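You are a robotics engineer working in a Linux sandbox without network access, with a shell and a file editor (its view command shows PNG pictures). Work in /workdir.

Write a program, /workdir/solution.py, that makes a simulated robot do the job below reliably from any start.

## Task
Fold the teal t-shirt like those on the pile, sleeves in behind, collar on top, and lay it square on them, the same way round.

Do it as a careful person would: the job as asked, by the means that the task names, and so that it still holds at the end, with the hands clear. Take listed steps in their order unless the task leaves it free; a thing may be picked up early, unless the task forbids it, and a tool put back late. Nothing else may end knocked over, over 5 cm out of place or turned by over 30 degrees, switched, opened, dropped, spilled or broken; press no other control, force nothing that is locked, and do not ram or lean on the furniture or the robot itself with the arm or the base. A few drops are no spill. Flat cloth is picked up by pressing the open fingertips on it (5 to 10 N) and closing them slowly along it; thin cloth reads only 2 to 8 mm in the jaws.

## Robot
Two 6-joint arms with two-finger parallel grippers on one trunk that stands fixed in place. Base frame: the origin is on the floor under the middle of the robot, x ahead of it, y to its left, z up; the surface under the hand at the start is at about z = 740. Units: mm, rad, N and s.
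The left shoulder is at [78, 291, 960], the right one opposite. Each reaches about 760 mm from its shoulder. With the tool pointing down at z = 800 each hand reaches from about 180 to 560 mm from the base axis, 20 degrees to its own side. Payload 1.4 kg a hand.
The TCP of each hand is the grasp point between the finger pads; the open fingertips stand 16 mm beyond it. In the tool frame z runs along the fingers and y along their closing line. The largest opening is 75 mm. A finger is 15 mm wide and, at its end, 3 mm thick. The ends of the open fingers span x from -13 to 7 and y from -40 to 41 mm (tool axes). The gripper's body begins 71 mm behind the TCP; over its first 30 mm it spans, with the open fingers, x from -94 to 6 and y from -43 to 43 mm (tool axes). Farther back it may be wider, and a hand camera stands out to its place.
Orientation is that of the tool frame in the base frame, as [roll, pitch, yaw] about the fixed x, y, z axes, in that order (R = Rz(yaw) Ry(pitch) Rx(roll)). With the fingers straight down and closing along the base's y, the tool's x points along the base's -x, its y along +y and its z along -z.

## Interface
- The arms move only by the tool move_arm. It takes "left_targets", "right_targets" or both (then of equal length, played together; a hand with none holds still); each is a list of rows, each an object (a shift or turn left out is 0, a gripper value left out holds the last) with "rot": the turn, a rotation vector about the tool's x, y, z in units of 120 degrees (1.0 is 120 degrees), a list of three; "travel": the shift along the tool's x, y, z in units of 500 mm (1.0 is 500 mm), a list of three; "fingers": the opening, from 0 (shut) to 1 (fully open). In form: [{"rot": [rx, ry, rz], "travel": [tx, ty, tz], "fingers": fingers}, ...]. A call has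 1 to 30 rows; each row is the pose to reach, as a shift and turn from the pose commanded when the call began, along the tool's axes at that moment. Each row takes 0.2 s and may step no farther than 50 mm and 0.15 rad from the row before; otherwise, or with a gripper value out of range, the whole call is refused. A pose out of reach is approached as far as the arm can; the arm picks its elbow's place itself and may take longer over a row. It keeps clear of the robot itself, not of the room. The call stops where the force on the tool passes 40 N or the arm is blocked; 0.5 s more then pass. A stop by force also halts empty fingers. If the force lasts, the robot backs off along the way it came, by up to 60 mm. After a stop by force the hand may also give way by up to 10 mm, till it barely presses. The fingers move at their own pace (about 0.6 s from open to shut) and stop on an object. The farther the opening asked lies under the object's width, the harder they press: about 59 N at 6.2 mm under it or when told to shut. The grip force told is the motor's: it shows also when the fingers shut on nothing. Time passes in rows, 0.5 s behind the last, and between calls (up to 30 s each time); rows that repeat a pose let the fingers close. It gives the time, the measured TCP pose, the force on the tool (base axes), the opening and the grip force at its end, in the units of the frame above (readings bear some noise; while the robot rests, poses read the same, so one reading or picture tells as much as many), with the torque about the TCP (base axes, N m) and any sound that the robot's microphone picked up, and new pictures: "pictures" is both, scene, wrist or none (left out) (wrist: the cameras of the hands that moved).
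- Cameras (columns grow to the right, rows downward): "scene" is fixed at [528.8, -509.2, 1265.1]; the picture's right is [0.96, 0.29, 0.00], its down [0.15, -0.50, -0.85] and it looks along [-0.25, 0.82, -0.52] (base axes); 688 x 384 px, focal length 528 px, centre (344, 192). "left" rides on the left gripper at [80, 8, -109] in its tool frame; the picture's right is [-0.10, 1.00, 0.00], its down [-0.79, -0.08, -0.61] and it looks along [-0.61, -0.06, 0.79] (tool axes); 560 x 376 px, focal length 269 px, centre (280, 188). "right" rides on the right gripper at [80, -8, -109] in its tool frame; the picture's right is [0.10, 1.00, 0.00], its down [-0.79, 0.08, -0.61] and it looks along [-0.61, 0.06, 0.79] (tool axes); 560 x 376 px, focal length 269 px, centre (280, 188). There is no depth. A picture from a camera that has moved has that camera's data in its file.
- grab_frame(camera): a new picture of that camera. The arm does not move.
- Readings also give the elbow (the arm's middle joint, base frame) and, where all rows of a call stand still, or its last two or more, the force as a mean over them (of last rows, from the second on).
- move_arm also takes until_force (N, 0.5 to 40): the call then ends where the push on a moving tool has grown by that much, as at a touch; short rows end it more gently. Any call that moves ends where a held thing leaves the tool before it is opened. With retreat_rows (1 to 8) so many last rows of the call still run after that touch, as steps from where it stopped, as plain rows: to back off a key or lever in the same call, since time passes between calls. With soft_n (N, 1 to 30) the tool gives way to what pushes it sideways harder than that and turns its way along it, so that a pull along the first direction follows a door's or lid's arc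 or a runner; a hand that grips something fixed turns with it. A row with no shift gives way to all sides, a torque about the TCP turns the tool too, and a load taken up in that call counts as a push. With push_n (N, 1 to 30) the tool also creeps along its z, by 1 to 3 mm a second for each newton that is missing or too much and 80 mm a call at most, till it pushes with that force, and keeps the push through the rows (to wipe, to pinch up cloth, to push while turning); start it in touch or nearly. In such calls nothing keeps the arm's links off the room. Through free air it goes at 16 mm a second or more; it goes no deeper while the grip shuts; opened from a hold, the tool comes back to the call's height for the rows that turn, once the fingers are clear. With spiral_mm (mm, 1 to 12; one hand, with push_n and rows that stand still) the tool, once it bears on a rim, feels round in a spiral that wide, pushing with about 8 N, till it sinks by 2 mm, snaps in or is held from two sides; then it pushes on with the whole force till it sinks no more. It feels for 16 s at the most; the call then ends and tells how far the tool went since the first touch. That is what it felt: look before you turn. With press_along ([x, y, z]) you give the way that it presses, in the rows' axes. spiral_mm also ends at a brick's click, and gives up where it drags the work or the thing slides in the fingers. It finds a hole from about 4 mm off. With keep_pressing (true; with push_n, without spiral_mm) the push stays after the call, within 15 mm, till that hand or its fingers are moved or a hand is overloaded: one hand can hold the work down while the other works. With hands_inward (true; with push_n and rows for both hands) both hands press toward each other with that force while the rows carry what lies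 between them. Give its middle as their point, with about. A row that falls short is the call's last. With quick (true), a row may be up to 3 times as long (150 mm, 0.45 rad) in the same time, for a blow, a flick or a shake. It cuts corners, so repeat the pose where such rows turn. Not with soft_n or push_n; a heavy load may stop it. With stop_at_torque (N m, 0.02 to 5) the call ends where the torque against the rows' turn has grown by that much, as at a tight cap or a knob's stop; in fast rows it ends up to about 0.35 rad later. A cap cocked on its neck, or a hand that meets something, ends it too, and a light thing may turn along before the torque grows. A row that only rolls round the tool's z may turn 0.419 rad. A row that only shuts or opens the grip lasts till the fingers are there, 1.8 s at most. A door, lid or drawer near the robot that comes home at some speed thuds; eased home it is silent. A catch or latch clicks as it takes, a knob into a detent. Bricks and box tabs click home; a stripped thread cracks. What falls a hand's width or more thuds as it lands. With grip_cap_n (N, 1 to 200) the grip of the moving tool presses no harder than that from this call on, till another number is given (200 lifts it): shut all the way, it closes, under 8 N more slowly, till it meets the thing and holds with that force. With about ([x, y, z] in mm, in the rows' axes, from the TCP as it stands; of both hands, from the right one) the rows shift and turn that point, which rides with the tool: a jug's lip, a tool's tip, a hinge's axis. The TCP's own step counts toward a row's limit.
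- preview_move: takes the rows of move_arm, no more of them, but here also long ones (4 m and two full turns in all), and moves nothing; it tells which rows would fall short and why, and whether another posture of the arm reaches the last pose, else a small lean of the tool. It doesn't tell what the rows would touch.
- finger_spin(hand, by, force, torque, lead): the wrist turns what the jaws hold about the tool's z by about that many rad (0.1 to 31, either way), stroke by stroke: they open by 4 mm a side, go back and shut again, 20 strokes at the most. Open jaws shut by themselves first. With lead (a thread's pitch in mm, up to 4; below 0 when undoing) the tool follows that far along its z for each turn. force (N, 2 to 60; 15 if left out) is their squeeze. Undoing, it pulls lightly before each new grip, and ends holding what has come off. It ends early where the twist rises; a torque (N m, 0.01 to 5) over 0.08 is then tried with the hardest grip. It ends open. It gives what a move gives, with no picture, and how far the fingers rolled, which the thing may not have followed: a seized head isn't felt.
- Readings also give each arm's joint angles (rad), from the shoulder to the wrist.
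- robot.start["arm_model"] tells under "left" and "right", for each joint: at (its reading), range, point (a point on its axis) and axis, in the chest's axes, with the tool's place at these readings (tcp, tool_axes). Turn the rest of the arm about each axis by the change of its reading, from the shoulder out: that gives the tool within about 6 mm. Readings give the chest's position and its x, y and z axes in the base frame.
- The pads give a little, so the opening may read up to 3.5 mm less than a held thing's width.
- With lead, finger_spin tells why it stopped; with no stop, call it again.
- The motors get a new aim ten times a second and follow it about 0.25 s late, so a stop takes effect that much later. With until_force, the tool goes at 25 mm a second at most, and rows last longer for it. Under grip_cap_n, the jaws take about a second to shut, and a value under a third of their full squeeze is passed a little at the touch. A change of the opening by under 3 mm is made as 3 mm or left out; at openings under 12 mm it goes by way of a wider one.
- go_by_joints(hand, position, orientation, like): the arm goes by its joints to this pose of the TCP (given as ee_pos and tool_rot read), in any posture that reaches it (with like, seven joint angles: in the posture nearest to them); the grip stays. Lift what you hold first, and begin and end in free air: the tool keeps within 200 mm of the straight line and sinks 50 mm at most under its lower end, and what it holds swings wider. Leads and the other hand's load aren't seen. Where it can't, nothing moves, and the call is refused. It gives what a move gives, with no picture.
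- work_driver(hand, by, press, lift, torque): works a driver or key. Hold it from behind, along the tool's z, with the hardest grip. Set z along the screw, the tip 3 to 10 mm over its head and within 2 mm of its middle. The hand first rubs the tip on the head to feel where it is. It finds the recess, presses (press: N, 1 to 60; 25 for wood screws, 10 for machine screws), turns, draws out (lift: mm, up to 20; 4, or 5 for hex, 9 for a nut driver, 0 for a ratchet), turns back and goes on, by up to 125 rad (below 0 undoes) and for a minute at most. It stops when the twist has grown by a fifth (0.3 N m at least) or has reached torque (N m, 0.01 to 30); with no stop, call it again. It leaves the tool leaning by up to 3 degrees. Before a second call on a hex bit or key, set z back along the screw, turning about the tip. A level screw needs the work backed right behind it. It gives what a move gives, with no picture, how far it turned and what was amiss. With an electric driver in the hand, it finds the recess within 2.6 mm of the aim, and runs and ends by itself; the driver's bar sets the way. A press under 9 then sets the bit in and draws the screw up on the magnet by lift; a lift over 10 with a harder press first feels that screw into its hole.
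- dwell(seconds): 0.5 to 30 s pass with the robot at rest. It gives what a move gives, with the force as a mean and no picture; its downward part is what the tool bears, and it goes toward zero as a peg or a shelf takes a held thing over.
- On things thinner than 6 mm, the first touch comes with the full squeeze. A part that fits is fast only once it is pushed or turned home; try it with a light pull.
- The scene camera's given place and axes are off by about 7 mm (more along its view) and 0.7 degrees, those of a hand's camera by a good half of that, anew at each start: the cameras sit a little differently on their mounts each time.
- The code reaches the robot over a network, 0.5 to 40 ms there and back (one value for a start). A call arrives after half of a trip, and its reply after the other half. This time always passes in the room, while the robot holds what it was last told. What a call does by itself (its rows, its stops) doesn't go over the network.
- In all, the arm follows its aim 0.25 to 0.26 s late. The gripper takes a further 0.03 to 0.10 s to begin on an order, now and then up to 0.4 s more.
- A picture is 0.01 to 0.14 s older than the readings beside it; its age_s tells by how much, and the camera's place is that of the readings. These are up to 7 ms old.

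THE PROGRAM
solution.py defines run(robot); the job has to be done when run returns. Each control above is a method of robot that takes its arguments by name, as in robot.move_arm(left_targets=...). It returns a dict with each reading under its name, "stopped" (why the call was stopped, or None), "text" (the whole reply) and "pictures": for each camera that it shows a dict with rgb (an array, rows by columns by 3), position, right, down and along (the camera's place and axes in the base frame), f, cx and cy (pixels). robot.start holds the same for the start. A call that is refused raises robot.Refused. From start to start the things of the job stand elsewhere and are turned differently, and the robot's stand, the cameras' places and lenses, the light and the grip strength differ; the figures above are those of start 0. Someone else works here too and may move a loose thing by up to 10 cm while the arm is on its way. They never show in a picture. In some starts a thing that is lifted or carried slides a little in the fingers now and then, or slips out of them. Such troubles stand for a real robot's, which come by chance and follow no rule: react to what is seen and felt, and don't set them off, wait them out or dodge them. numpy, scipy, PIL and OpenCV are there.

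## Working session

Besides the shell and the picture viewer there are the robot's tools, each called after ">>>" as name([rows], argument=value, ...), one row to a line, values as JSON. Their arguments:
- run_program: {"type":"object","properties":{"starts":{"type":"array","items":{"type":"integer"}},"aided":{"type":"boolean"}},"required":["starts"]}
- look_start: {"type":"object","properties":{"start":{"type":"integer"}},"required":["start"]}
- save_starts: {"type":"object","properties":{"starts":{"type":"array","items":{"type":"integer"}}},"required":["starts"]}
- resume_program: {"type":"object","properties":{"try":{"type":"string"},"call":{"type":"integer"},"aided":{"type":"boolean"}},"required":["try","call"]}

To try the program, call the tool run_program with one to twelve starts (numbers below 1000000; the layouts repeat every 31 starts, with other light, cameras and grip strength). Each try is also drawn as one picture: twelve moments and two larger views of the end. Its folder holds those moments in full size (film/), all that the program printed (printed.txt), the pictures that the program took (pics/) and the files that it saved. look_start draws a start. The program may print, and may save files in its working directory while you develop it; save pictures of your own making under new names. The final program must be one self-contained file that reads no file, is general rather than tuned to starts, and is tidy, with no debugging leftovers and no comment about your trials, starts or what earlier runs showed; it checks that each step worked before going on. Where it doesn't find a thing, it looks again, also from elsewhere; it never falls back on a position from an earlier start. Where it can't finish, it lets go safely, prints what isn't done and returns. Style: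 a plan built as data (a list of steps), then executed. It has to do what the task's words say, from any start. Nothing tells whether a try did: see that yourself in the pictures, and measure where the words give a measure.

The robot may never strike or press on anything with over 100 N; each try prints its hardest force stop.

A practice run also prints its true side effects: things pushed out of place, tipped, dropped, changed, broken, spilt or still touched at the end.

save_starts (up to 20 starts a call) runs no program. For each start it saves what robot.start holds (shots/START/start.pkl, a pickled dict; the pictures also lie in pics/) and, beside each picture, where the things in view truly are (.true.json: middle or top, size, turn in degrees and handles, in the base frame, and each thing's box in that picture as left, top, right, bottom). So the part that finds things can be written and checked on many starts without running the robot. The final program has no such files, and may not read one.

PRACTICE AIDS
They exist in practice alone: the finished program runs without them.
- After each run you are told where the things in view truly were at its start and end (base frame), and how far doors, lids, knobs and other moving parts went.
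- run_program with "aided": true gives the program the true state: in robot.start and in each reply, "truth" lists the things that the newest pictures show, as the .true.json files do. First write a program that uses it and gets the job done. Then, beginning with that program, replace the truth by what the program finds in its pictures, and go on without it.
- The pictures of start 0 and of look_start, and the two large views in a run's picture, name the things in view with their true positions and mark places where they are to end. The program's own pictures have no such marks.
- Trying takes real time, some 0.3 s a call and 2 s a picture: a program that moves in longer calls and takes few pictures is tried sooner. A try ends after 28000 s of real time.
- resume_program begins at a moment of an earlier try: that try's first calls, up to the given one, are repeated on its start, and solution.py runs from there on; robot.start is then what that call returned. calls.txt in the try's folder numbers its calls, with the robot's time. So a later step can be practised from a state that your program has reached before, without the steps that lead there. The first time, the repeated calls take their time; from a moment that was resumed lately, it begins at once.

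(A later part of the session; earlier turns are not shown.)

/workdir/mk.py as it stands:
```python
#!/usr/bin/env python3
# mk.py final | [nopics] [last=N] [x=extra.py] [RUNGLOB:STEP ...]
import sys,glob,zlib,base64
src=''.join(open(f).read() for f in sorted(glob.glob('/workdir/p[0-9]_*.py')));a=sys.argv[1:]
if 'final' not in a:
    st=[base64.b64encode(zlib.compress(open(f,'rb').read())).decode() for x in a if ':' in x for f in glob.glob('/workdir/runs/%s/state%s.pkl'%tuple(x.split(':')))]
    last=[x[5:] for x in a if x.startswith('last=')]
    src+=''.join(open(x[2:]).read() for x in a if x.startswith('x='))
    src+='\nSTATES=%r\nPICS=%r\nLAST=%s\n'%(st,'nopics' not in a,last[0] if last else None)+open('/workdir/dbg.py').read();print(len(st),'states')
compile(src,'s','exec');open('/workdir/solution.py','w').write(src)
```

```bash
cd /workdir; cat p5_job.py
```

```text
# ---------------------------------------------------------------- finding and holding the shirt

WORK_SPOT, PILE_SPOT = np.array([450.0, 0.0]), np.array([410.0, -420.0])
GOOD_MATCH, FAIR_MATCH = 0.6, 0.45
TRIES = 4
EMPTY_GAP, WIDEST_HOLD = 0.6, 15.0

# How to pinch: the opening to begin with, how deep under the table to aim, each hand's gap in a good hold,
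# how far ahead of its first place a hand that has less tries again, and the least gap that will do then.
Pinch = namedtuple('Pinch', 'opening depth good asides least')


class Job:
    """What is known of the shirt and the pile, and the ways to look at them and to take hold."""

    def __init__(self, robot):
        self.arms = Arms(robot)
        self.shirt = Shape(FLAT, Frame(*(WORK_SPOT - [200.0, 0.0]), 10.0))
        self.pile = self.home = None
        self.flat_views, self.close_views, self.earlier_calibration = [], [], self.arms.calibration

    def views_from(self, poses):
        if not self.arms.travel(poses, fingers=1, hold=1, pictures='both'):
            self.arms.grip(poses, 1, pictures='both')
        return self.arms.views()

    def look(self, spot, yaw=60.0, distance=300.0, height=380.0):
        """Views of a spot from both hands, one at each side of it."""
        return self.views_from({'left': viewpoint(spot, -yaw, distance, height),
                                'right': viewpoint(spot, yaw, distance, height)})

    def look_right(self, spot, aside, distance=220.0, height=380.0):
        """Views of a spot that only the right hand gets near."""
        yaw = bearing(spot[:2] - ARM_BASE['right'][:2]) + aside
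        return self.views_from({'right': viewpoint(spot, yaw, distance, height)})

    def locate(self, views, guess, others):
        """The best fit of a shape, begun where it is expected and at each flower that isn't another shape's."""
        calibration, frames = self.arms.calibration, [guess.frame]
        taken = [shape.marks()[0] for shape in others]
        for view in views:
            for _, frame in view.flowers(calibration, guess.lay.print_height):
                flower = frame.at(FLOWER_U)[:2]
                if all(np.linalg.norm(flower - other) > 60 for other in taken):
                    frames.append(frame)
                    taken.append(flower)
        fits = [fit_shape(views, guess.moved_to(frame), calibration, others)[0] for frame in frames]
        return max(fits, key=lambda shape: (shape.match + 0.15 * (shape is fits[0])) * shape.plausible())

    def spots_shirt(self, views, guess):
        """Whether these views show the shirt lying that way; if so it is updated. Flat, it also calibrates the arms."""
        others = [self.pile] if self.pile and guess.lay != ON_PILE else []
        found = self.locate(views, guess, others)
        if found.match < (FAIR_MATCH if found.lay == ON_PILE else GOOD_MATCH) or not found.plausible():
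            return False
        if found.lay == ON_PILE and flower_height(views, found, self.arms.calibration) < PILE.print_height + 12:
            return False
        if found.lay == FLAT:
            if np.linalg.norm(found.outline() - guess.outline(), axis=1).max() > 25:
                self.forget_views()
            self.flat_views += views
            found, self.arms.calibration = fit_shape(self.flat_views, found, self.earlier_calibration, others)
        self.shirt = found
        return True

    def forget_views(self):
        self.flat_views, self.earlier_calibration = [], self.arms.calibration

    def looks_for(self, guess):
        """Views of where the shirt is expected, then from elsewhere."""
        spot = guess.middle()
        if guess.lay == ON_PILE:
            for asides, distance in (((-35, 55, 10), 220), ((-15, 35), 290)):
                yield [view for aside in asides for view in self.look_right(spot, aside, distance, 420)]
        else:
            for spot, yaw, height in ((spot, 60, 380), (spot, 25, 400), (WORK_SPOT, 45, 430)):
                yield self.look(spot, yaw, height=height)

    def finds_shirt(self, guess):
        self.forget_views()
        return any(self.spots_shirt(views, guess) for views in accumulate(self.looks_for(guess)))

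    def look_again(self, guess):
        if not self.finds_shirt(guess):
            raise Trouble("the shirt doesn't lie as it should")

    def undisturbed(self, views):
        """Whether close views still show the shirt where it was."""
        shirt, calibration = self.shirt, self.arms.calibration
        if not edges_in_place(views, shirt, calibration, [self.pile]):
            return False
        return self.spots_shirt(views, shirt) if shirt.lay == FLAT else flower_in_place(views, shirt, calibration)

    def press(self, places, opening, depth):
        """Presses the fingertips on the cloth at the poses that places() gives for the shirt as it lies."""
        arms = self.arms

        def targets():
            poses = raised(places(self.shirt), -depth)
            return raised(make_room(poses, arms.others(poses), level=True)[0], depth)

        def aloft(poses):
            return apart(raised(poses, 130), 110 * (len(poses) - 1))

        confirmed = False
        for _ in range(TRIES):
            poses = targets()
            arms.travel(aloft(poses), raised(poses, 100), fingers=opening)
            arms.move(raised(poses, 2 * HOVER), step=40.0, level=True, hold=1, pictures='wrist')
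            self.close_views = arms.views()
            if self.undisturbed(self.close_views) or confirmed:
                if self.shirt.lay == BUNDLE and len(poses) == 2:
                    self.shirt = with_near_corners(self.shirt, self.close_views, arms.calibration)
                poses = targets()
                arms.trim(poses)
                if arms.set_down(poses, depth):
                    return poses
            arms.travel(raised(poses, 110), aloft(poses))
            before = self.shirt.marks()
            self.look_again(self.shirt)
            confirmed = np.linalg.norm(self.shirt.marks() - before, axis=1).max() < 10
        raise Trouble("the hands can't be set down on the cloth")

    def holds(self, hand, least=EMPTY_GAP):
        return least <= self.arms.gap(hand) < WIDEST_HOLD

    def pinch(self, places, how):
        """Presses and closes the fingers. A hand that holds too little cloth tries again a little aside and deeper."""
        arms = self.arms
        for _ in range(2):
            poses = slack = self.press(places, how.opening, how.depth)
            for attempt, aside in enumerate(how.asides + (None,)):
                arms.grip(slack, 0)
                slack = {hand: poses[hand] for hand, good in zip(poses, how.good) if not self.holds(hand, good)}
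                if not slack or aside is None:
                    break
                arms.grip(slack, how.opening)
                arms.move(raised(slack, HOVER + self.shirt.lay.thickness), level=True)
                slack = {hand: pose + np.r_[aside * toward(pose[3]), 0, 0, 0] for hand, pose in slack.items()}
                arms.set_down(slack, how.depth + 2 * attempt + 2)
            if all(self.holds(hand, how.least) for hand in poses):
                return poses
            arms.let_go(poses)
            self.look_again(self.shirt)
        raise Trouble('the fingers get no hold on the cloth')

    def carry(self, keys, step, **options):
        """Moves both hands with cloth in their jaws, going on after a stop. Tells whether the cloth is still there."""
        for _ in range(TRIES):
            through = self.arms.move(*keys, step=step, fingers=0, **options)
            held = all(self.holds(hand) for hand in HANDS)
            if through or not held:
                break
            nearest = np.argmin([np.linalg.norm((key['left'] - self.arms.pose('left'))[:3]) for key in keys])
            keys = keys[nearest + 1:] or keys[-1:]
        return held

    def release(self, hands=HANDS):
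        """Lets go; a hand that still holds the cloth up lowers it first."""
        poses = {hand: self.arms.pose(hand) for hand in hands if self.holds(hand)}
        lowered = {hand: np.r_[pose[:2], TABLE + 65, pose[3:]] for hand, pose in poses.items() if pose[2] > TABLE + 75}
        if lowered:
            self.arms.move(lowered, step=15.0)
        self.arms.let_go(hands)

    def perform(self, action):
        """Runs an action, which may tell how the shirt should lie after it. While it lies as before, tries again."""
        for _ in range(TRIES):
            expected = action(self)
            if expected is None or (expected is not self.shirt and self.finds_shirt(expected)):
                return
            self.look_again(self.shirt)
        raise Trouble('the shirt stays as it was')


# ---------------------------------------------------------------- the steps

def find_shirt(job):
    views = job.arms.views()
    for yaw, distance, height in ((30, 300, 400), (70, 280, 360)):
        views += job.look(WORK_SPOT, yaw, distance, height)
    seat_cameras(job.arms.calibration, views)
    if not job.spots_shirt(views, job.shirt):
        job.look_again(job.shirt)
    job.spots_shirt(job.look(job.shirt.frame.at(280), 65, 260, 310), job.shirt)


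def find_pile(job):
    """Looks for the pile with the right hand, then takes it in from two sides."""
    guess = job.pile or Shape(PILE, Frame(*(PILE_SPOT - [FLOWER_U, 0.0]), 0.0))
    middle = guess.middle()
    for spot in (middle, middle + [0, -130], middle + [0, 130], PILE_SPOT, PILE_SPOT + [0, -150], PILE_SPOT + [0, 220]):
        guess = job.locate(job.look_right(spot, 10, 270, 420), guess, [job.shirt])
        if guess.match < GOOD_MATCH:
            continue
        guess = job.locate(job.look_right(guess.middle(), -35) + job.look_right(guess.middle(), 55), guess, [job.shirt])
        if guess.match > GOOD_MATCH:
            job.pile = guess
            return
    raise Trouble("the pile can't be seen")


HEM_X, DRAG_U, DRAG_V, SKEW = 228.0, 25.0, 120.0, 10.0


def draw_near(job):
    """Drags the shirt by its hem until the fold lines are within reach.

    One that lies askew is dragged by its farther corner alone, which also sets it straighter."""
    def hem(shirt, pull=0.0, height=0.0):
        frame = shirt.frame
        return {hand: pose_at(frame.at(DRAG_U, side * DRAG_V, height) - [pull, 0, 0], frame.angle)
                for hand, side in zip(HANDS, SIDES) if side * frame.angle < SKEW}

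    def way():
        return np.mean([pose[0] for pose in hem(job.shirt).values()]) - HEM_X - DRAG_U

    for _ in range(TRIES):
        if way() < 25:
            return
        job.press(hem, 0.3, 9)
        shirt, pull = job.shirt, max(way(), 0) + 8
        job.arms.move(hem(shirt, pull, -9), step=12.0, level=True, hold=1)
        job.arms.move(hem(shirt, pull - 8, 30), hem(shirt, pull - 20, 110), step=30.0)
        job.look_again(shirt.moved_to(shirt.frame._replace(x=shirt.frame.x - pull)))
    if way() > 50:
        raise Trouble("the shirt doesn't follow the hands")


# Where a side's fold line is pinched, as u and v at the hem and at the shoulder. The first crease rolls
# outward while the second is made. The lower half is folded narrower, so that the upper half covers it.
FIRST_LINE, SECOND_LINE = ((30.0, 72.0), (392.0, 79.0)), ((30.0, 73.0), (392.0, 84.0))
SIDE_PINCH = Pinch(0.55, 18.0, (2.3, 3.15), (5.0, -3.0, 9.0), 1.9)
# The way of that line: inward, height, roll.
SIDE_UP = ((15, 70, 0), (70, 150, 0), (150, 190, 0))
SIDE_DOWN = ((150, 160, 12), (60, 75, 25), (10, 40, 25))
SIDE_OUT = ((0, 30, 25), (-15, 8, 25))


def fold_side(job, side, line, landing):
    """Lifts a fold line until the flap hangs, and lays it down outward over the flap in the frame landing() gives."""
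    (hem_u, hem_v), (shoulder_u, shoulder_v) = line
    far, near = HANDS[::side]

    def hands(frame, inward=0.0, height=0.0, roll=0.0, stretch=3.0, tilt=20.0):
        shoulder = frame.at(shoulder_u + stretch, side * (shoulder_v - inward), height)
        hem = frame.at(hem_u - stretch, side * (hem_v - inward), height)
        return {far: pose_at(shoulder, frame.angle, tilt, -side * roll),
                near: pose_at(hem, frame.angle, -8, -side * roll / 2)}

    tilt = job.pinch(lambda shirt: hands(shirt.frame, stretch=0), SIDE_PINCH)[far][4]
    start, end = job.shirt.frame, landing(job.shirt.frame)
    up, down, out = ([hands(frame, *key, tilt=tilt) for key in keys]
                     for frame, keys in ((start, SIDE_UP), (start, SIDE_DOWN), (end, SIDE_OUT)))
    if job.carry(up, 30.0, hold=2):
        job.carry(down + out, 22.0, hold=1)
    job.release()
    return Shape(ONE_SIDE[side] if job.shirt.lay == FLAT else STRIP, end)


def fold_first_side(job):
    """Folds the side behind that leaves both folds within easy reach, and sets the shirt straight in laying it down."""
    def landing(frame, side):
        return Frame(HEM_X, side * max(0, *(side * frame.at(u)[1] for u, _ in FIRST_LINE)), 0.0)

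    def reach(frame, side, v):
        return np.linalg.norm((frame.at(FIRST_LINE[1][0], side * v) - ARM_BASE[HANDS[::side][0]])[:2])

    def strain(side):
        end = landing(job.shirt.frame, side)
        return max(reach(job.shirt.frame, side, 80), reach(end, -side, 60)) + abs(end.y) / 4

    side = min(SIDES, key=strain)
    return fold_side(job, side, FIRST_LINE, lambda start: landing(start, side))


def fold_second_side(job):
    return fold_side(job, -job.shirt.lay.folded[0], SECOND_LINE, lambda start: start)


HALF_PINCH, HALF_SHARE = Pinch(0.62, 15.0, (3.0, 3.0), (5.0, -3.0, 9.0), 3.0), 0.452
# The way of the pinched middle line: ahead, height, roll.
HALF_UP = ((8, 50, 0), (30, 95, 0), (75, 138, 0), (135, 160, 0))
HALF_OVER = ((-25, 165, 10), (-65, 142, 15))
HALF_DOWN = ((-105, 90, 20), (-128, 40, 30), (-140, 14, 30))


def fold_in_half(job):
    """Lifts the strip's middle, carries it ahead, then draws it back over the lower half, which turns under."""
    def hands(shirt, ahead=0.0, height=0.0, roll=0.0, inset=17.0):
        box, length, width = shirt.box()
        u = length * (HALF_SHARE - 0.5) + ahead
        return {hand: pose_at(box.at(u, side * (width / 2 - inset), height), box.angle - 90 * side, 35, side * roll)
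                for hand, side in zip(HANDS, SIDES)}

    job.pinch(hands, HALF_PINCH)
    strip = job.shirt
    for keys, step, hold in ((HALF_UP, 30.0, 1), (HALF_OVER, 35.0, 0), (HALF_DOWN, 25.0, 1)):
        if not job.carry([hands(strip, *key, inset=14) for key in keys], step, hold=hold):
            break
    job.release()
    return Shape(BUNDLE, Frame(*strip.frame.at(HALF_DOWN[-1][0] - 15)[:2], strip.frame.angle))


PARKED = {'left': pose_at([380.0, 380.0, 980.0], -20, 15), 'right': pose_at([380.0, -480.0, 1000.0], -10, 15)}
STAGING, LINE_UP = Frame(665.0, -50.0, 5.0), 275.0
SLIDE_U, SLIDE_YAW, SLIDE_DEPTH, SLIDE_LAG = -35.0, 25.0, 5.0, 14.0


def park(job, hands=HANDS):
    job.arms.travel({hand: PARKED[hand] for hand in hands}, fingers=1)


def slide_ahead(job):
    """Slides the folded shirt forward, which leaves room for the pile between it and the robot."""
    def hand(box, ahead=0.0, height=0.0):
        return {'right': pose_at(box.at(SLIDE_U + ahead, 0.0, height), box.angle + SLIDE_YAW, 15)}

    goal = STAGING
    while room_between(goal, job.pile.box()[0]) < 30:
        goal = goal._replace(y=goal.y + 10)
    for _ in range(TRIES):
        if miss(job.shirt.box()[0], goal, (20, 30, 9)) < 1:
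            return
        park(job, ['left'])
        job.press(lambda shirt: hand(shirt.box()[0]), 1.0, SLIDE_DEPTH)
        start = job.shirt.box()[0]
        job.arms.move(hand(goal, SLIDE_LAG * np.sign(goal.x - start.x), -SLIDE_DEPTH), step=12.0, level=True, hold=1)
        job.arms.let_go(['right'], 50.0, 70.0)
        job.look_again(job.shirt.carried(start, goal))
    raise Trouble("the folded shirt doesn't follow the hand")


SKIM, TILT_RISE = 5.0, 0.11


def push(job, stroke, poses, opening, skim):
    """Makes a stroke with the fingertips just over the table, which they feel for first.

    Tells where the pile should be then."""
    arms, share = job.arms, 0.0
    standing_off, *pushing, leaving = poses

    def right(pose, height):
        return raised({'right': pose}, height)

    park(job, ['left'])
    arms.travel(right(standing_off, 200), right(standing_off, 110), fingers=opening)
    arms.check_command('right')
    for start in (standing_off, 2 * standing_off - pushing[0]):
        arms.move(right(start, 55), right(start, 8), step=14.0, level=True)
        arms.move(right(start, -14), step=5.0, level=True, hold=1)
        floor = arms.pose('right')[2] - TABLE
        if floor < 10:
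            skimming = [right(pose, floor + TILT_RISE * (pose[4] - start[4]) + skim - ride(before, pose))
                        for before, pose in zip(poses, pushing)]
            arms.move(right(start, floor + skim + 5), *skimming, step=14.0, level=True)
            reached = arms.pose('right')
            share = np.argmin([np.linalg.norm((pose - reached)[:2]) for pose in pushing]) / (len(pushing) - 1)
            arms.move(right(reached + leaving - pushing[-1], 12), level=True)
            break
        arms.move(right(start, 55), level=True)
    arms.travel(right(arms.pose('right'), 170))
    return stroke.box(share)


def steer_pile(job, goal, tolerance):
    """Pushes the pile to a goal stroke by stroke, and looks after each where it has got to.

    With the shirt on the pile, the fingers lean over it no more than they must. Once they have stuck,
    they keep a little higher."""
    loaded, skim = job.shirt.lay == ON_PILE, SKIM
    obstacle, leans = (None, (0, 8, 16)) if loaded else (job.shirt.box()[0], (32,))
    for _ in range(2 * TRIES):
        start = job.pile.box()[0]
        if miss(start, goal, tolerance) < 1.3:
            return
        choice = next(filter(None, (next_stroke(start, goal, tolerance, obstacle, lean) for lean in leans)), None)
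        if choice is None:
            break
        stroke, poses, opening = choice
        end = push(job, stroke, poses, opening, skim)
        if np.linalg.norm(end.at(0) - stroke.box().at(0)) > 40:
            skim = SKIM + 5
        if loaded:
            before = job.shirt.box()[0]
            job.look_again(job.shirt.carried(start, end))
            job.pile = job.pile.carried(before, job.shirt.box()[0])
        else:
            job.pile = job.pile.carried(start, end)
            find_pile(job)
    if miss(job.pile.box()[0], goal, tolerance) > 2:
        raise Trouble("the pile doesn't follow the hand")


def fetch_pile(job):
    """Brings the pile into line with the folded shirt, where both hands reach it."""
    job.home, box = job.home or job.pile.box()[0], job.shirt.box()[0]
    steer_pile(job, Frame(*box.at(-LINE_UP)[:2], box.angle), (20, 12, 6))


EDGE_PINCH, EDGE_U = Pinch(0.62, 15.0, (3.0, 3.0), (7.0, 12.0, 3.0), 1.8), 9.0
LAND_U, LAND_TURN, COLLAR_TURN, GRIP_TURN = 9.0, -1.7, -0.2, -1.1
# The way of the pinched edge, first from where it lay and then from where it lands: ahead, height, roll.
EDGE_UP = ((0, 45, 5), (-8, 135, 15))
EDGE_OVER = ((170, 145, 20), (90, 150, 22))
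EDGE_DOWN = ((35, 107, 25), (10, 77, 27), (0, 56, 27))


def landing_turn(job):
    """How to turn the held edge so that the collar lands in the middle.

    The collar may lie aside on the folded shirt, and it swings toward the hand that holds more cloth."""
    collar = job.shirt.box()[0].to_local(job.shirt.frame.at(NECK_U))[1]
    more = job.arms.gap('left') - job.arms.gap('right')
    return LAND_TURN + COLLAR_TURN * np.clip(collar, -15, 15) + GRIP_TURN * np.clip(more, -3, 3)


def lay_on_pile(job):
    """Lifts the folded edge by its corners and draws the shirt over the pile."""
    def edge(box, ahead=0.0, swing=0.0):
        return Frame(*box.at(ahead - job.shirt.box()[1] / 2)[:2], box.angle + swing)

    def hands(frame, ahead=0.0, height=0.0, roll=0.0, inset=17.0):
        corners = edge(job.shirt.box()[0]).to_local(job.shirt.outline()[[0, -1]])
        return {hand: pose_at(frame.at(u + EDGE_U + ahead, v - side * inset, height),
                              frame.angle - 90 * side, 33, side * roll)
                for hand, side, (u, v) in zip(HANDS, SIDES, corners)}

    job.pinch(lambda shirt: hands(edge(shirt.box()[0]), inset=20), EDGE_PINCH)
    if not edges_in_place(job.close_views, job.pile, job.arms.calibration, [job.shirt], 30):
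        job.release()
        find_pile(job)
        fetch_pile(job)
        return job.shirt
    if job.carry([hands(edge(job.shirt.box()[0]), *key) for key in EDGE_UP], 20.0):
        end = edge(job.pile.box()[0], LAND_U, landing_turn(job))
        if job.carry([hands(end, *key) for key in EDGE_OVER], 20.0):
            job.arms.trim(HANDS)
            job.carry([hands(end, *key) for key in EDGE_DOWN], 15.0, hold=1)
    job.release()
    park(job, ['left'])
    return Shape(ON_PILE, job.pile.frame)


def put_pile_back(job):
    steer_pile(job, job.home, (25, 22, 14))


def check_result(job):
    (shirt, *size), (pile, *model) = job.shirt.box(), job.pile.box()
    if miss(shirt, pile, (25, 25, 12)) > 1 or np.abs(np.subtract(size, model)).max() > 25:
        raise Trouble("the shirt isn't square with the pile")


PLAN = [
    ('find the shirt', find_shirt),
    ('find the pile', find_pile),
    ('draw the shirt within reach', draw_near),
    ('fold the first side and sleeve behind', fold_first_side),
    ('fold the second side and sleeve behind', fold_second_side),
    ('fold the lower half behind', fold_in_half),
    ('slide the folded shirt ahead', slide_ahead),
    ('see where the pile is now', find_pile),
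    ('bring the pile within reach of both hands', fetch_pile),
    ('lay the shirt on the pile', lay_on_pile),
    ('put the pile back in its place', put_pile_back),
    ('take the hands away', park),
    ('see that the shirt lies square on the pile', check_result),
]


def execute(job, plan):
    for index, (_, action) in enumerate(plan):
        try:
            job.perform(action)
        except (Trouble, job.arms.robot.Refused) as trouble:
            low = [hand for hand in HANDS if job.arms.pose(hand)[2] < TABLE + 200]
            with suppress(job.arms.robot.Refused):
                if low:
                    job.release(low)
            print(f"Stopped, as {trouble}. Not done: {'; '.join(name for name, _ in plan[index:])}.")
            return


def run(robot):
    execute(Job(robot), PLAN)
```

```bash
cd /workdir; cat p2_eye.py
```

```text
# ---------------------------------------------------------------- pictures

FLOWER_U, FLOWER_AREA = 323.6, 3950.0
LEAF = np.array([-54.6, -11.0])
FINGER_ENDS = np.array([[5.2, -39.4, 16.0], [5.2, 39.4, 16.0]])


class View:
    """One picture, reduced to the cloth's edges against the wood and to the colours of its print."""

    def __init__(self, name, reply):
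        picture = reply['pictures'][name]
        self.name = name
        self.place = np.array(picture['position'], float)
        self.axes = Rotation.from_matrix(np.array([picture[key] for key in ('right', 'down', 'along')]).T).as_matrix()
        self.focal, self.centre = picture['f'], np.array([picture['cx'], picture['cy']])
        self.modes = SCENE_MODES if name == 'scene' else error_modes(name, *read_tool(reply, name), self.place, True)
        red, green, blue = cv2.GaussianBlur(picture['rgb'].astype('f4'), (0, 0), 1.0).transpose(2, 0, 1)
        self._find_edges(red, green, blue)
        self._find_print(red, green, blue)
        self.fingertips = None
        if name != 'scene' and reply[name + '_finger_gap'] > 74:
            self.fingertips = self._find_fingertips(picture['rgb'], *read_tool(reply, name))

    def _rays(self, pixels):
        return np.c_[(pixels + 0.5 - self.centre) / self.focal, np.ones(len(pixels))]

    def _find_edges(self, red, green, blue):
        cool = (green + blue) / 2 - red
        share = 2 * cool / (red + green + blue + 15)
        teal = (share > 0.2) & (green > 0.8 * blue) & (blue > 0.7 * green)
        wood = (share < -0.14) & (green > 1.08 * blue) & (red > green)
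        rims = cv2.findContours((cool > 0).astype('u1'), cv2.RETR_LIST, cv2.CHAIN_APPROX_NONE)[0]
        pixels = np.vstack([np.zeros((0, 2), int)] + [rim[::3, 0] for rim in rims if len(rim) > 40])
        pixels = pixels[((pixels > 4) & (pixels < np.array(cool.shape[::-1]) - 5)).all(1)]

        def sample(image, at):
            return image[np.rint(at[:, 1]).astype(int), np.rint(at[:, 0]).astype(int)]

        slope = np.stack([sample(part, pixels) for part in np.gradient(cool)[::-1]], 1)
        steep = np.linalg.norm(slope, axis=1) + 1e-6
        inward = slope / steep[:, None]
        good = sample(teal, pixels + 4 * inward) & sample(wood, pixels - 4 * inward) & (steep > 2)
        pixels = pixels - inward * np.clip(sample(cool, pixels) / steep, 0, 1.5)[:, None]
        self.edge_rays = self._rays(pixels[good])
        outward = np.c_[-inward[good], (inward[good] * self.edge_rays[:, :2]).sum(1)]
        self.edge_normals = outward / np.linalg.norm(outward, axis=1)[:, None]

    def _find_print(self, red, green, blue):
        total = red + green + blue + 15
        pink = ((red - green) / total > 0.015) & ((blue - green) / total > -0.02)
        pink = cv2.morphologyEx(pink.astype('u1'), cv2.MORPH_OPEN, np.ones((3, 3)))
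        leafy = ((green - blue) / total > 0.045) & ((green - red) / total > -0.012) & (red > 0.95 * blue)
        grey = np.ptp([red, green, blue], axis=0) < 0.09 * total
        self.blooms, self.prints = [], []
        for rim in cv2.findContours(pink, cv2.RETR_EXTERNAL, cv2.CHAIN_APPROX_NONE)[0]:
            if len(rim) < 40:
                continue
            self.blooms.append(self._rays(rim[:, 0]))
            bloom = cv2.drawContours(np.zeros_like(pink), [rim], 0, 1, -1)
            light = np.median(green[bloom > 0])
            reach = cv2.distanceTransform(1 - bloom, cv2.DIST_L2, 3) < 0.4 * np.ptp(rim[:, 0], axis=0).max()
            labels = cv2.connectedComponents((leafy & (green > 0.7 * light)).astype('u1'))[1]
            near = labels[reach & (labels > 0)]
            if not len(near):
                continue
            leaf = labels == np.bincount(near).argmax()
            around = cv2.dilate(bloom | leaf, np.ones((9, 9))) > 0
            border = around[[0, -1]].any() or around[:, [0, -1]].any()
            if not border and (around & grey & (green < 0.55 * light)).sum() < 5:
                self.prints.append((self.blooms[-1], self._rays(np.argwhere(leaf)[:, ::-1])))

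    def _find_fingertips(self, rgb, tcp, axes):
        """Where the open fingers' ends seem to lie in the tool's x and y, or None."""
        seat, into_tool, found = (self.place - tcp) @ axes, axes.T @ self.axes, []
        for end in FINGER_ENDS:
            ray = (end - seat) @ into_tool
            left, top = np.rint(ray[:2] / ray[2] * self.focal + self.centre).astype(int) - 24
            window = cv2.resize(rgb[top:top + 49, left:left + 49].astype('f4'), None, fx=3, fy=3)
            colour = np.ptp(cv2.GaussianBlur(window, (0, 0), 1.5), axis=2)
            grey = (colour < 0.55 * np.median(colour[:40])).astype('u1')
            grey = cv2.morphologyEx(grey, cv2.MORPH_OPEN, np.ones((7, 7)))
            count, labels, sizes, _ = cv2.connectedComponentsWithStats(grey)
            if count < 2:
                return None
            rows, columns = np.nonzero(labels == 1 + sizes[1:, cv2.CC_STAT_AREA].argmax())
            apex = (np.array([[columns[rows < rows.min() + 6].mean(), rows.min()]]) - 1) / 3 + [left, top]
            ray = into_tool @ self._rays(apex)[0]
            found.append(seat[:2] + ray[:2] * (end[2] - seat[2]) / ray[2])
        return np.array(found)

    def corrected(self, calibration):
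        return self.moved(self.modes @ calibration.mean[UNKNOWNS[self.name]])

    def moved(self, error):
        return self.place + error[:3], turn(error[3:]) @ self.axes

    def flowers(self, calibration, height):
        """The flowers that show whole, taken to lie at this height: their rays and the frames they stand for."""
        place, axes = self.corrected(calibration)
        found = []
        for rim, leaf in self.prints:
            bloom = cv2.moments(cast(place, rim @ axes.T, TABLE + height)[0].astype('f4'))
            if not 0.6 < bloom['m00'] / FLOWER_AREA < 1.5:
                continue
            middle = np.array([bloom['m10'], bloom['m01']]) / bloom['m00']
            points, depth = cast(place, leaf @ axes.T, TABLE + height)
            leaf = np.average(points, axis=0, weights=depth ** 3)
            if not 0.8 < np.linalg.norm(leaf - middle) / np.linalg.norm(LEAF) < 1.2:
                continue
            rays = (np.c_[[middle, leaf], [TABLE + height] * 2] - place) @ axes
            angle = wrap(bearing(leaf - middle) - bearing(LEAF))
            found.append((rays / rays[:, 2:], Frame(*(middle - FLOWER_U * toward(angle)[:2]), angle)))
        return found


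def seat_cameras(calibration, views):
    """Learns how the hands' cameras sit from where they show the fingertips."""
    for hand in HANDS:
        seen = [view.fingertips for view in views if view.name == hand and view.fingertips is not None]
        if len(seen) < 3:
            continue
        rays = np.repeat(FINGER_ENDS - CAMERA, 2, 0)
        shifts = np.c_[np.tile(np.eye(2), (2, 1)), -rays[range(4), [0, 1, 0, 1]] / rays[:, 2]]
        jacobian = np.zeros((4, len(calibration.mean)))
        jacobian[:, UNKNOWNS[hand]][:, -6:] = np.c_[SEAT_SHIFT * shifts, SEAT_TURN * np.radians(np.cross(rays, shifts))]
        calibration.observe(jacobian, (FINGER_ENDS[:, :2] - np.median(seen, axis=0)).ravel(), 0.8)


def read_tool(reply, hand):
    return np.array(reply[hand + '_ee_pos'], float), Rotation.from_euler('xyz', reply[hand + '_tool_rot']).as_matrix()


def cast(place, rays, level):
    """Where rays from a place meet a level, and their depth there."""
    depth = (level - place[2]) / np.minimum(rays[:, 2], -1e-3)
    return place[:2] + depth[:, None] * rays[:, :2], depth


# ---------------------------------------------------------------- the shirt's shape

BODY_HALF, CREASE = 166.5, 90.0
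SLEEVE = [(262.6, 166.3), (247.3, 203.5), (335.7, 260.0), (345.7, 250.6), (401.7, 152.4)]
COLLAR = [(436.5, 66.0), (449.6, 53.0), (441.0, 41.0), (435.5, 20.0)]
NECK_U, COLLAR_U, SHOULDER_SLOPE = 434.0, 446.0, 0.403
SIDES = LEFT, RIGHT = 1, -1

# How the shirt lies: which sides are folded behind, the u of its near end, how thick it is, how round its
# edges are, how high its print lies, and how far its near end and its print may be from where they are expected.
Lay = namedtuple('Lay', 'folded end thickness radius print_height end_doubt print_doubt')
FLAT = Lay((), 0.0, 4.0, 2.0, 4.0, 0.1, 6.0)
ONE_SIDE = {side: Lay((side,), 0.0, 10.0, 5.0, 14.0, 6.0, 4.0) for side in SIDES}
STRIP = Lay(SIDES, 4.0, 16.0, 8.0, 22.0, 8.0, 3.0)
BUNDLE = Lay(SIDES, 208.0, 26.0, 11.0, 30.0, 20.0, 3.0)
PILE = Lay(SIDES, 217.0, 36.0, 8.0, 36.0, 8.0, 3.0)
ON_PILE = Lay(SIDES, 212.0, 62.0, 11.0, 64.0, 5.0, 2.0)


class Shape:
    """A shirt's outline on the table.

    Its numbers are the frame of the hem's middle and, for the left and the right side, the u of the
    near end and the crease's distance from the middle line at the near end and at the shoulder."""

    def __init__(self, lay, frame):
        self.lay = lay
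        self.numbers = np.r_[frame, [lay.end, CREASE, CREASE] * 2].astype(float)
        self.match = 0.0

    def with_numbers(self, numbers):
        shape = Shape(self.lay, self.frame)
        shape.numbers = np.array(numbers)
        return shape

    def moved_to(self, frame):
        return self.with_numbers(np.r_[frame, self.numbers[3:]])

    def carried(self, start, end):
        """The shape, moved along with a frame that goes from start to end."""
        origin = end.to_world(start.to_local(self.frame.at(0)))
        return self.moved_to(Frame(*origin, self.frame.angle + end.angle - start.angle))

    @property
    def frame(self):
        return Frame(*self.numbers[:3])

    def side(self, side):
        return self.numbers[3:6] if side == LEFT else self.numbers[6:9]

    def outline(self):
        """Its corners, clockwise from the near left one."""
        halves = []
        for side in SIDES:
            end, near, far = self.side(side)
            if side in self.lay.folded:
                corners = [(end, near), (COLLAR[0][0] - SHOULDER_SLOPE * (far - COLLAR[0][1]), far)]
            else:
                corners = [(end, BODY_HALF)] + SLEEVE
            halves.append(np.array(corners + COLLAR) * [1, side])
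        return self.frame.to_world(np.vstack([halves[0], [(NECK_U, 0.0)], halves[1][::-1]]))

    def marks(self):
        return self.frame.to_world([(FLOWER_U, 0.0), LEAF + (FLOWER_U, 0.0)])

    def middle(self):
        return self.frame.at((self.lay.end + COLLAR_U) / 2)[:2]

    def doubt(self):
        return np.r_[200.0, 200.0, 30.0, np.tile([self.lay.end_doubt, 20.0, 20.0], 2)]

    def plausible(self):
        """Whether its creases and its near end are about where this way of lying has them."""
        ends = [self.side(side)[0] - self.lay.end for side in SIDES]
        creases = [self.side(side)[1:].mean() - CREASE for side in self.lay.folded]
        return np.abs(ends + creases).max() < 45

    def box(self):
        """The frame at the middle of a shirt with both sides folded, along its creases; its length and width."""
        (left_end, left_near, left_far), (right_end, right_near, right_far) = self.side(LEFT), self.side(RIGHT)
        near = self.frame.at((left_end + right_end) / 2, (left_near - right_near) / 2)
        far = self.frame.at(COLLAR_U, (left_far - right_far) / 2)
        width = (left_near + left_far + right_near + right_far) / 2
        return Frame(*(near + far)[:2] / 2, bearing(far - near)), np.linalg.norm(far - near), width


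def edge_points(view, place, axes, lay):
    """A view's edges as points of the outline, allowing for its thickness and roundness."""
    rays, normals = view.edge_rays @ axes.T, view.edge_normals @ axes.T
    level = TABLE + np.where(normals[:, 2] > 0, lay.thickness - lay.radius, lay.radius) + lay.radius * normals[:, 2]
    points, depth = cast(place, rays, level)
    flat = np.linalg.norm(normals[:, :2], axis=1)[:, None]
    return points + normals[:, :2] / flat * lay.radius * (1 - flat), normals[:, :2] / flat, rays, depth


def nearest_edges(points, facing, outline):
    """For each point the nearest edge that faces the same way: its index, the place on it, its normal, the distance."""
    steps = np.roll(outline, -1, 0) - outline
    lengths = np.linalg.norm(steps, axis=1) + 1e-9
    normals = np.c_[-steps[:, 1], steps[:, 0]] / lengths[:, None]
    offsets = points[:, None] - outline
    along = np.clip((offsets * steps).sum(2) / lengths ** 2, 0, 1)
    distance = np.linalg.norm(offsets - along[..., None] * steps, axis=2) + 1e3 * (facing @ normals.T < 0.6)
    edge, each = distance.argmin(1), np.arange(len(points))
    return edge, along[each, edge], normals[edge], distance[each, edge]


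def fit_shape(views, guess, calibration, others):
    """Fits a shape, and the cameras' errors with it, to the views. Gives the shape and the new calibration.

    Edges that belong to the other shapes are left out. The shape's match is the share of the edges
    near it that lie on its outline."""
    count, shared = len(guess.numbers), len(calibration.mean)
    own = np.tile([0.7, 0.7, 0.7, 0.15, 0.15, 0.15], len(views))
    start = np.r_[guess.numbers, calibration.mean, 0 * own]
    prior = np.diag(np.r_[guess.doubt(), np.ones(shared), own] ** -2.0)
    belief = slice(count, count + shared)
    prior[belief, belief] = calibration.precision
    state, lay = start.copy(), guess.lay
    flowers = [view.flowers(calibration, lay.print_height) for view in views]
    usable = [clear_of(view, calibration, others) for view in views]
    for scale in (30, 20, 12, 8, 5, 3, 3, 2, 2, 2):
        shape = guess.with_numbers(state[:count])
        outline, marks = shape.outline(), shape.marks()
        nudged = [shape.with_numbers(shape.numbers + 0.01 * step) for step in np.eye(count)]
        outline_slope = np.stack([other.outline() - outline for other in nudged], -1) / 0.01
        marks_slope = np.stack([other.marks() - marks for other in nudged], -1) / 0.01
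        hessian, gradient, gaps = prior.copy(), prior @ (state - start), []
        for index, view in enumerate(views):
            columns = np.r_[np.arange(shared)[UNKNOWNS[view.name]] + count, count + shared + 6 * index + np.arange(6)]
            modes = np.c_[view.modes, np.eye(6)]
            place, axes = view.moved(modes @ state[columns])
            points, facing, rays, depth = (part[usable[index]] for part in edge_points(view, place, axes, lay))
            edge, along, normals, gap = nearest_edges(points, facing, outline)
            gaps.append(gap)
            misses = ((points - outline[edge]) * normals).sum(1)
            along = along[:, None, None]
            slopes = (1 - along) * outline_slope[edge] + along * np.roll(outline_slope, -1, 0)[edge]
            noise = np.hypot(1.5 * depth / view.focal * np.linalg.norm(rays, axis=1) / -rays[:, 2], 2 + lay.radius / 2)
            weights = (gap < max(3 * scale, 15)) / (noise ** 2 * (1 + (gap / max(scale, lay.radius / 2)) ** 2))
            for flower, frame in flowers[index]:
                if np.linalg.norm(frame.at(FLOWER_U)[:2] - marks[0]) < 70:
                    flower = np.repeat(flower @ axes.T, 2, 0)
                    seen, far = cast(place, flower, TABLE + lay.print_height)
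                    rays, depth = np.r_[rays, flower], np.r_[depth, far]
                    normals, misses = np.r_[normals, np.eye(2), np.eye(2)], np.r_[misses, (seen[::2] - marks).ravel()]
                    slopes = np.r_[slopes, np.repeat(marks_slope, 2, 0)]
                    weights = np.r_[weights, [lay.print_doubt ** -2.0] * 4]
            shifts = np.c_[normals, -(normals * rays[:, :2]).sum(1) / rays[:, 2]]
            by_camera = np.c_[shifts, np.radians(np.cross(depth[:, None] * rays, shifts))]
            jacobian = np.c_[-np.einsum('ni,nik->nk', normals, slopes), by_camera @ modes]
            columns = np.r_[np.arange(count), columns]
            hessian[np.ix_(columns, columns)] += jacobian.T @ (weights[:, None] * jacobian)
            gradient[columns] += jacobian.T @ (weights * misses)
        state -= np.linalg.solve(hessian, gradient)
    shape, gaps = guess.with_numbers(state[:count]), np.concatenate(gaps)
    shape.match = (gaps < 6 + lay.radius / 2).sum() / ((gaps < 120).sum() + 10)
    learned = Calibration()
    learned.mean, learned.precision = state[belief], np.linalg.inv(np.linalg.inv(hessian)[belief, belief])
    return shape, learned


def clear_of(view, calibration, shapes):
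    """Which of a view's edges are near enough to use and belong to none of these shapes."""
    place, axes = view.corrected(calibration)
    rays = view.edge_rays @ axes.T
    clear = rays[:, 2] < -0.3 * np.linalg.norm(rays, axis=1)
    for shape in shapes:
        points, facing = edge_points(view, place, axes, shape.lay)[:2]
        clear &= nearest_edges(points, facing, shape.outline())[3] > 18
    return clear


def edges_in_place(views, shape, calibration, others, slack=12.0):
    """Whether most of the edges in these views lie on the shape's outline."""
    gaps = []
    for view in views:
        clear = clear_of(view, calibration, others)
        points, facing = edge_points(view, *view.corrected(calibration), shape.lay)[:2]
        gaps += list(nearest_edges(points[clear], facing[clear], shape.outline())[3])
    return len(gaps) > 30 and np.median(gaps) < slack


def flower_in_place(views, shape, calibration):
    """Whether one of these views shows a good part of the shape's flower where it should be."""
    for view in views:
        place, axes = view.corrected(calibration)
        for rays in view.blooms:
            rim = cast(place, rays @ axes.T, TABLE + shape.lay.print_height)[0]
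            large = cv2.contourArea(rim.astype('f4')) > 0.3 * FLOWER_AREA
            if large and np.linalg.norm(rim - shape.marks()[0], axis=1).max() < 64:
                return True
    return False


def flower_height(views, shape, calibration):
    """How high above the table these views show the shape's flower; as expected unless two of them show it."""
    equations = []
    for view in views:
        place, axes = view.corrected(calibration)
        for rays, frame in view.flowers(calibration, shape.lay.print_height):
            if np.linalg.norm(frame.at(FLOWER_U)[:2] - shape.marks()[0]) < 70:
                slope = (axes @ rays[0])[:2] / (axes @ rays[0])[2]
                equations += list(np.c_[np.eye(2), -slope, place[:2] + slope * (TABLE - place[2])])
    if len(equations) < 4:
        return shape.lay.print_height
    equations = np.array(equations)
    return np.linalg.lstsq(equations[:, :3], equations[:, 3], rcond=None)[0][2]


def with_near_corners(shape, views, calibration):
    """The folded shape with each near corner placed by the view of the hand over it."""
    shape = shape.with_numbers(shape.numbers)
    for view in views:
        side = SIDES[HANDS.index(view.name)]
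        corner = shape.side(side)
        points, facing = edge_points(view, *view.corrected(calibration), shape.lay)[:2]
        u, v = (shape.frame.to_local(points) * [1, side]).T
        ahead, outward = (facing @ shape.frame.axes().T * [1, side]).T
        on_end = (ahead < -0.7) & (abs(u - corner[0]) < 22) & (abs(v - corner[1] + 35) < 22)
        if on_end.sum() > 2:
            corner[0] = np.median(u[on_end])
        on_side = (outward > 0.7) & (abs(u - corner[0] - 22) < 14) & (abs(v - corner[1] + 5) < 28)
        if on_side.sum() > 2:
            corner[1] = np.median(v[on_side])
    return shape
```

```bash
cd /workdir; ./mk.py final; wc solution.py; grep -nE "open\(|pickle|truth|print\(|STATES|log" solution.py; awk 'length>120' solution.py | wc -l; python3 -m pyflakes solution.py 2>&1 | head; cp solution.py final_068.txt
```

```text
 1371  7975 65953 solution.py
272:        self._find_print(red, green, blue)
301:    def _find_print(self, red, green, blue):
304:        pink = cv2.morphologyEx(pink.astype('u1'), cv2.MORPH_OPEN, np.ones((3, 3)))
334:            grey = cv2.morphologyEx(grey, cv2.MORPH_OPEN, np.ones((7, 7)))
1366:            print(f"Stopped, as {trouble}. Not done: {'; '.join(name for name, _ in plan[index:])}.")
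0
python3.13: No module named pyflakes
```

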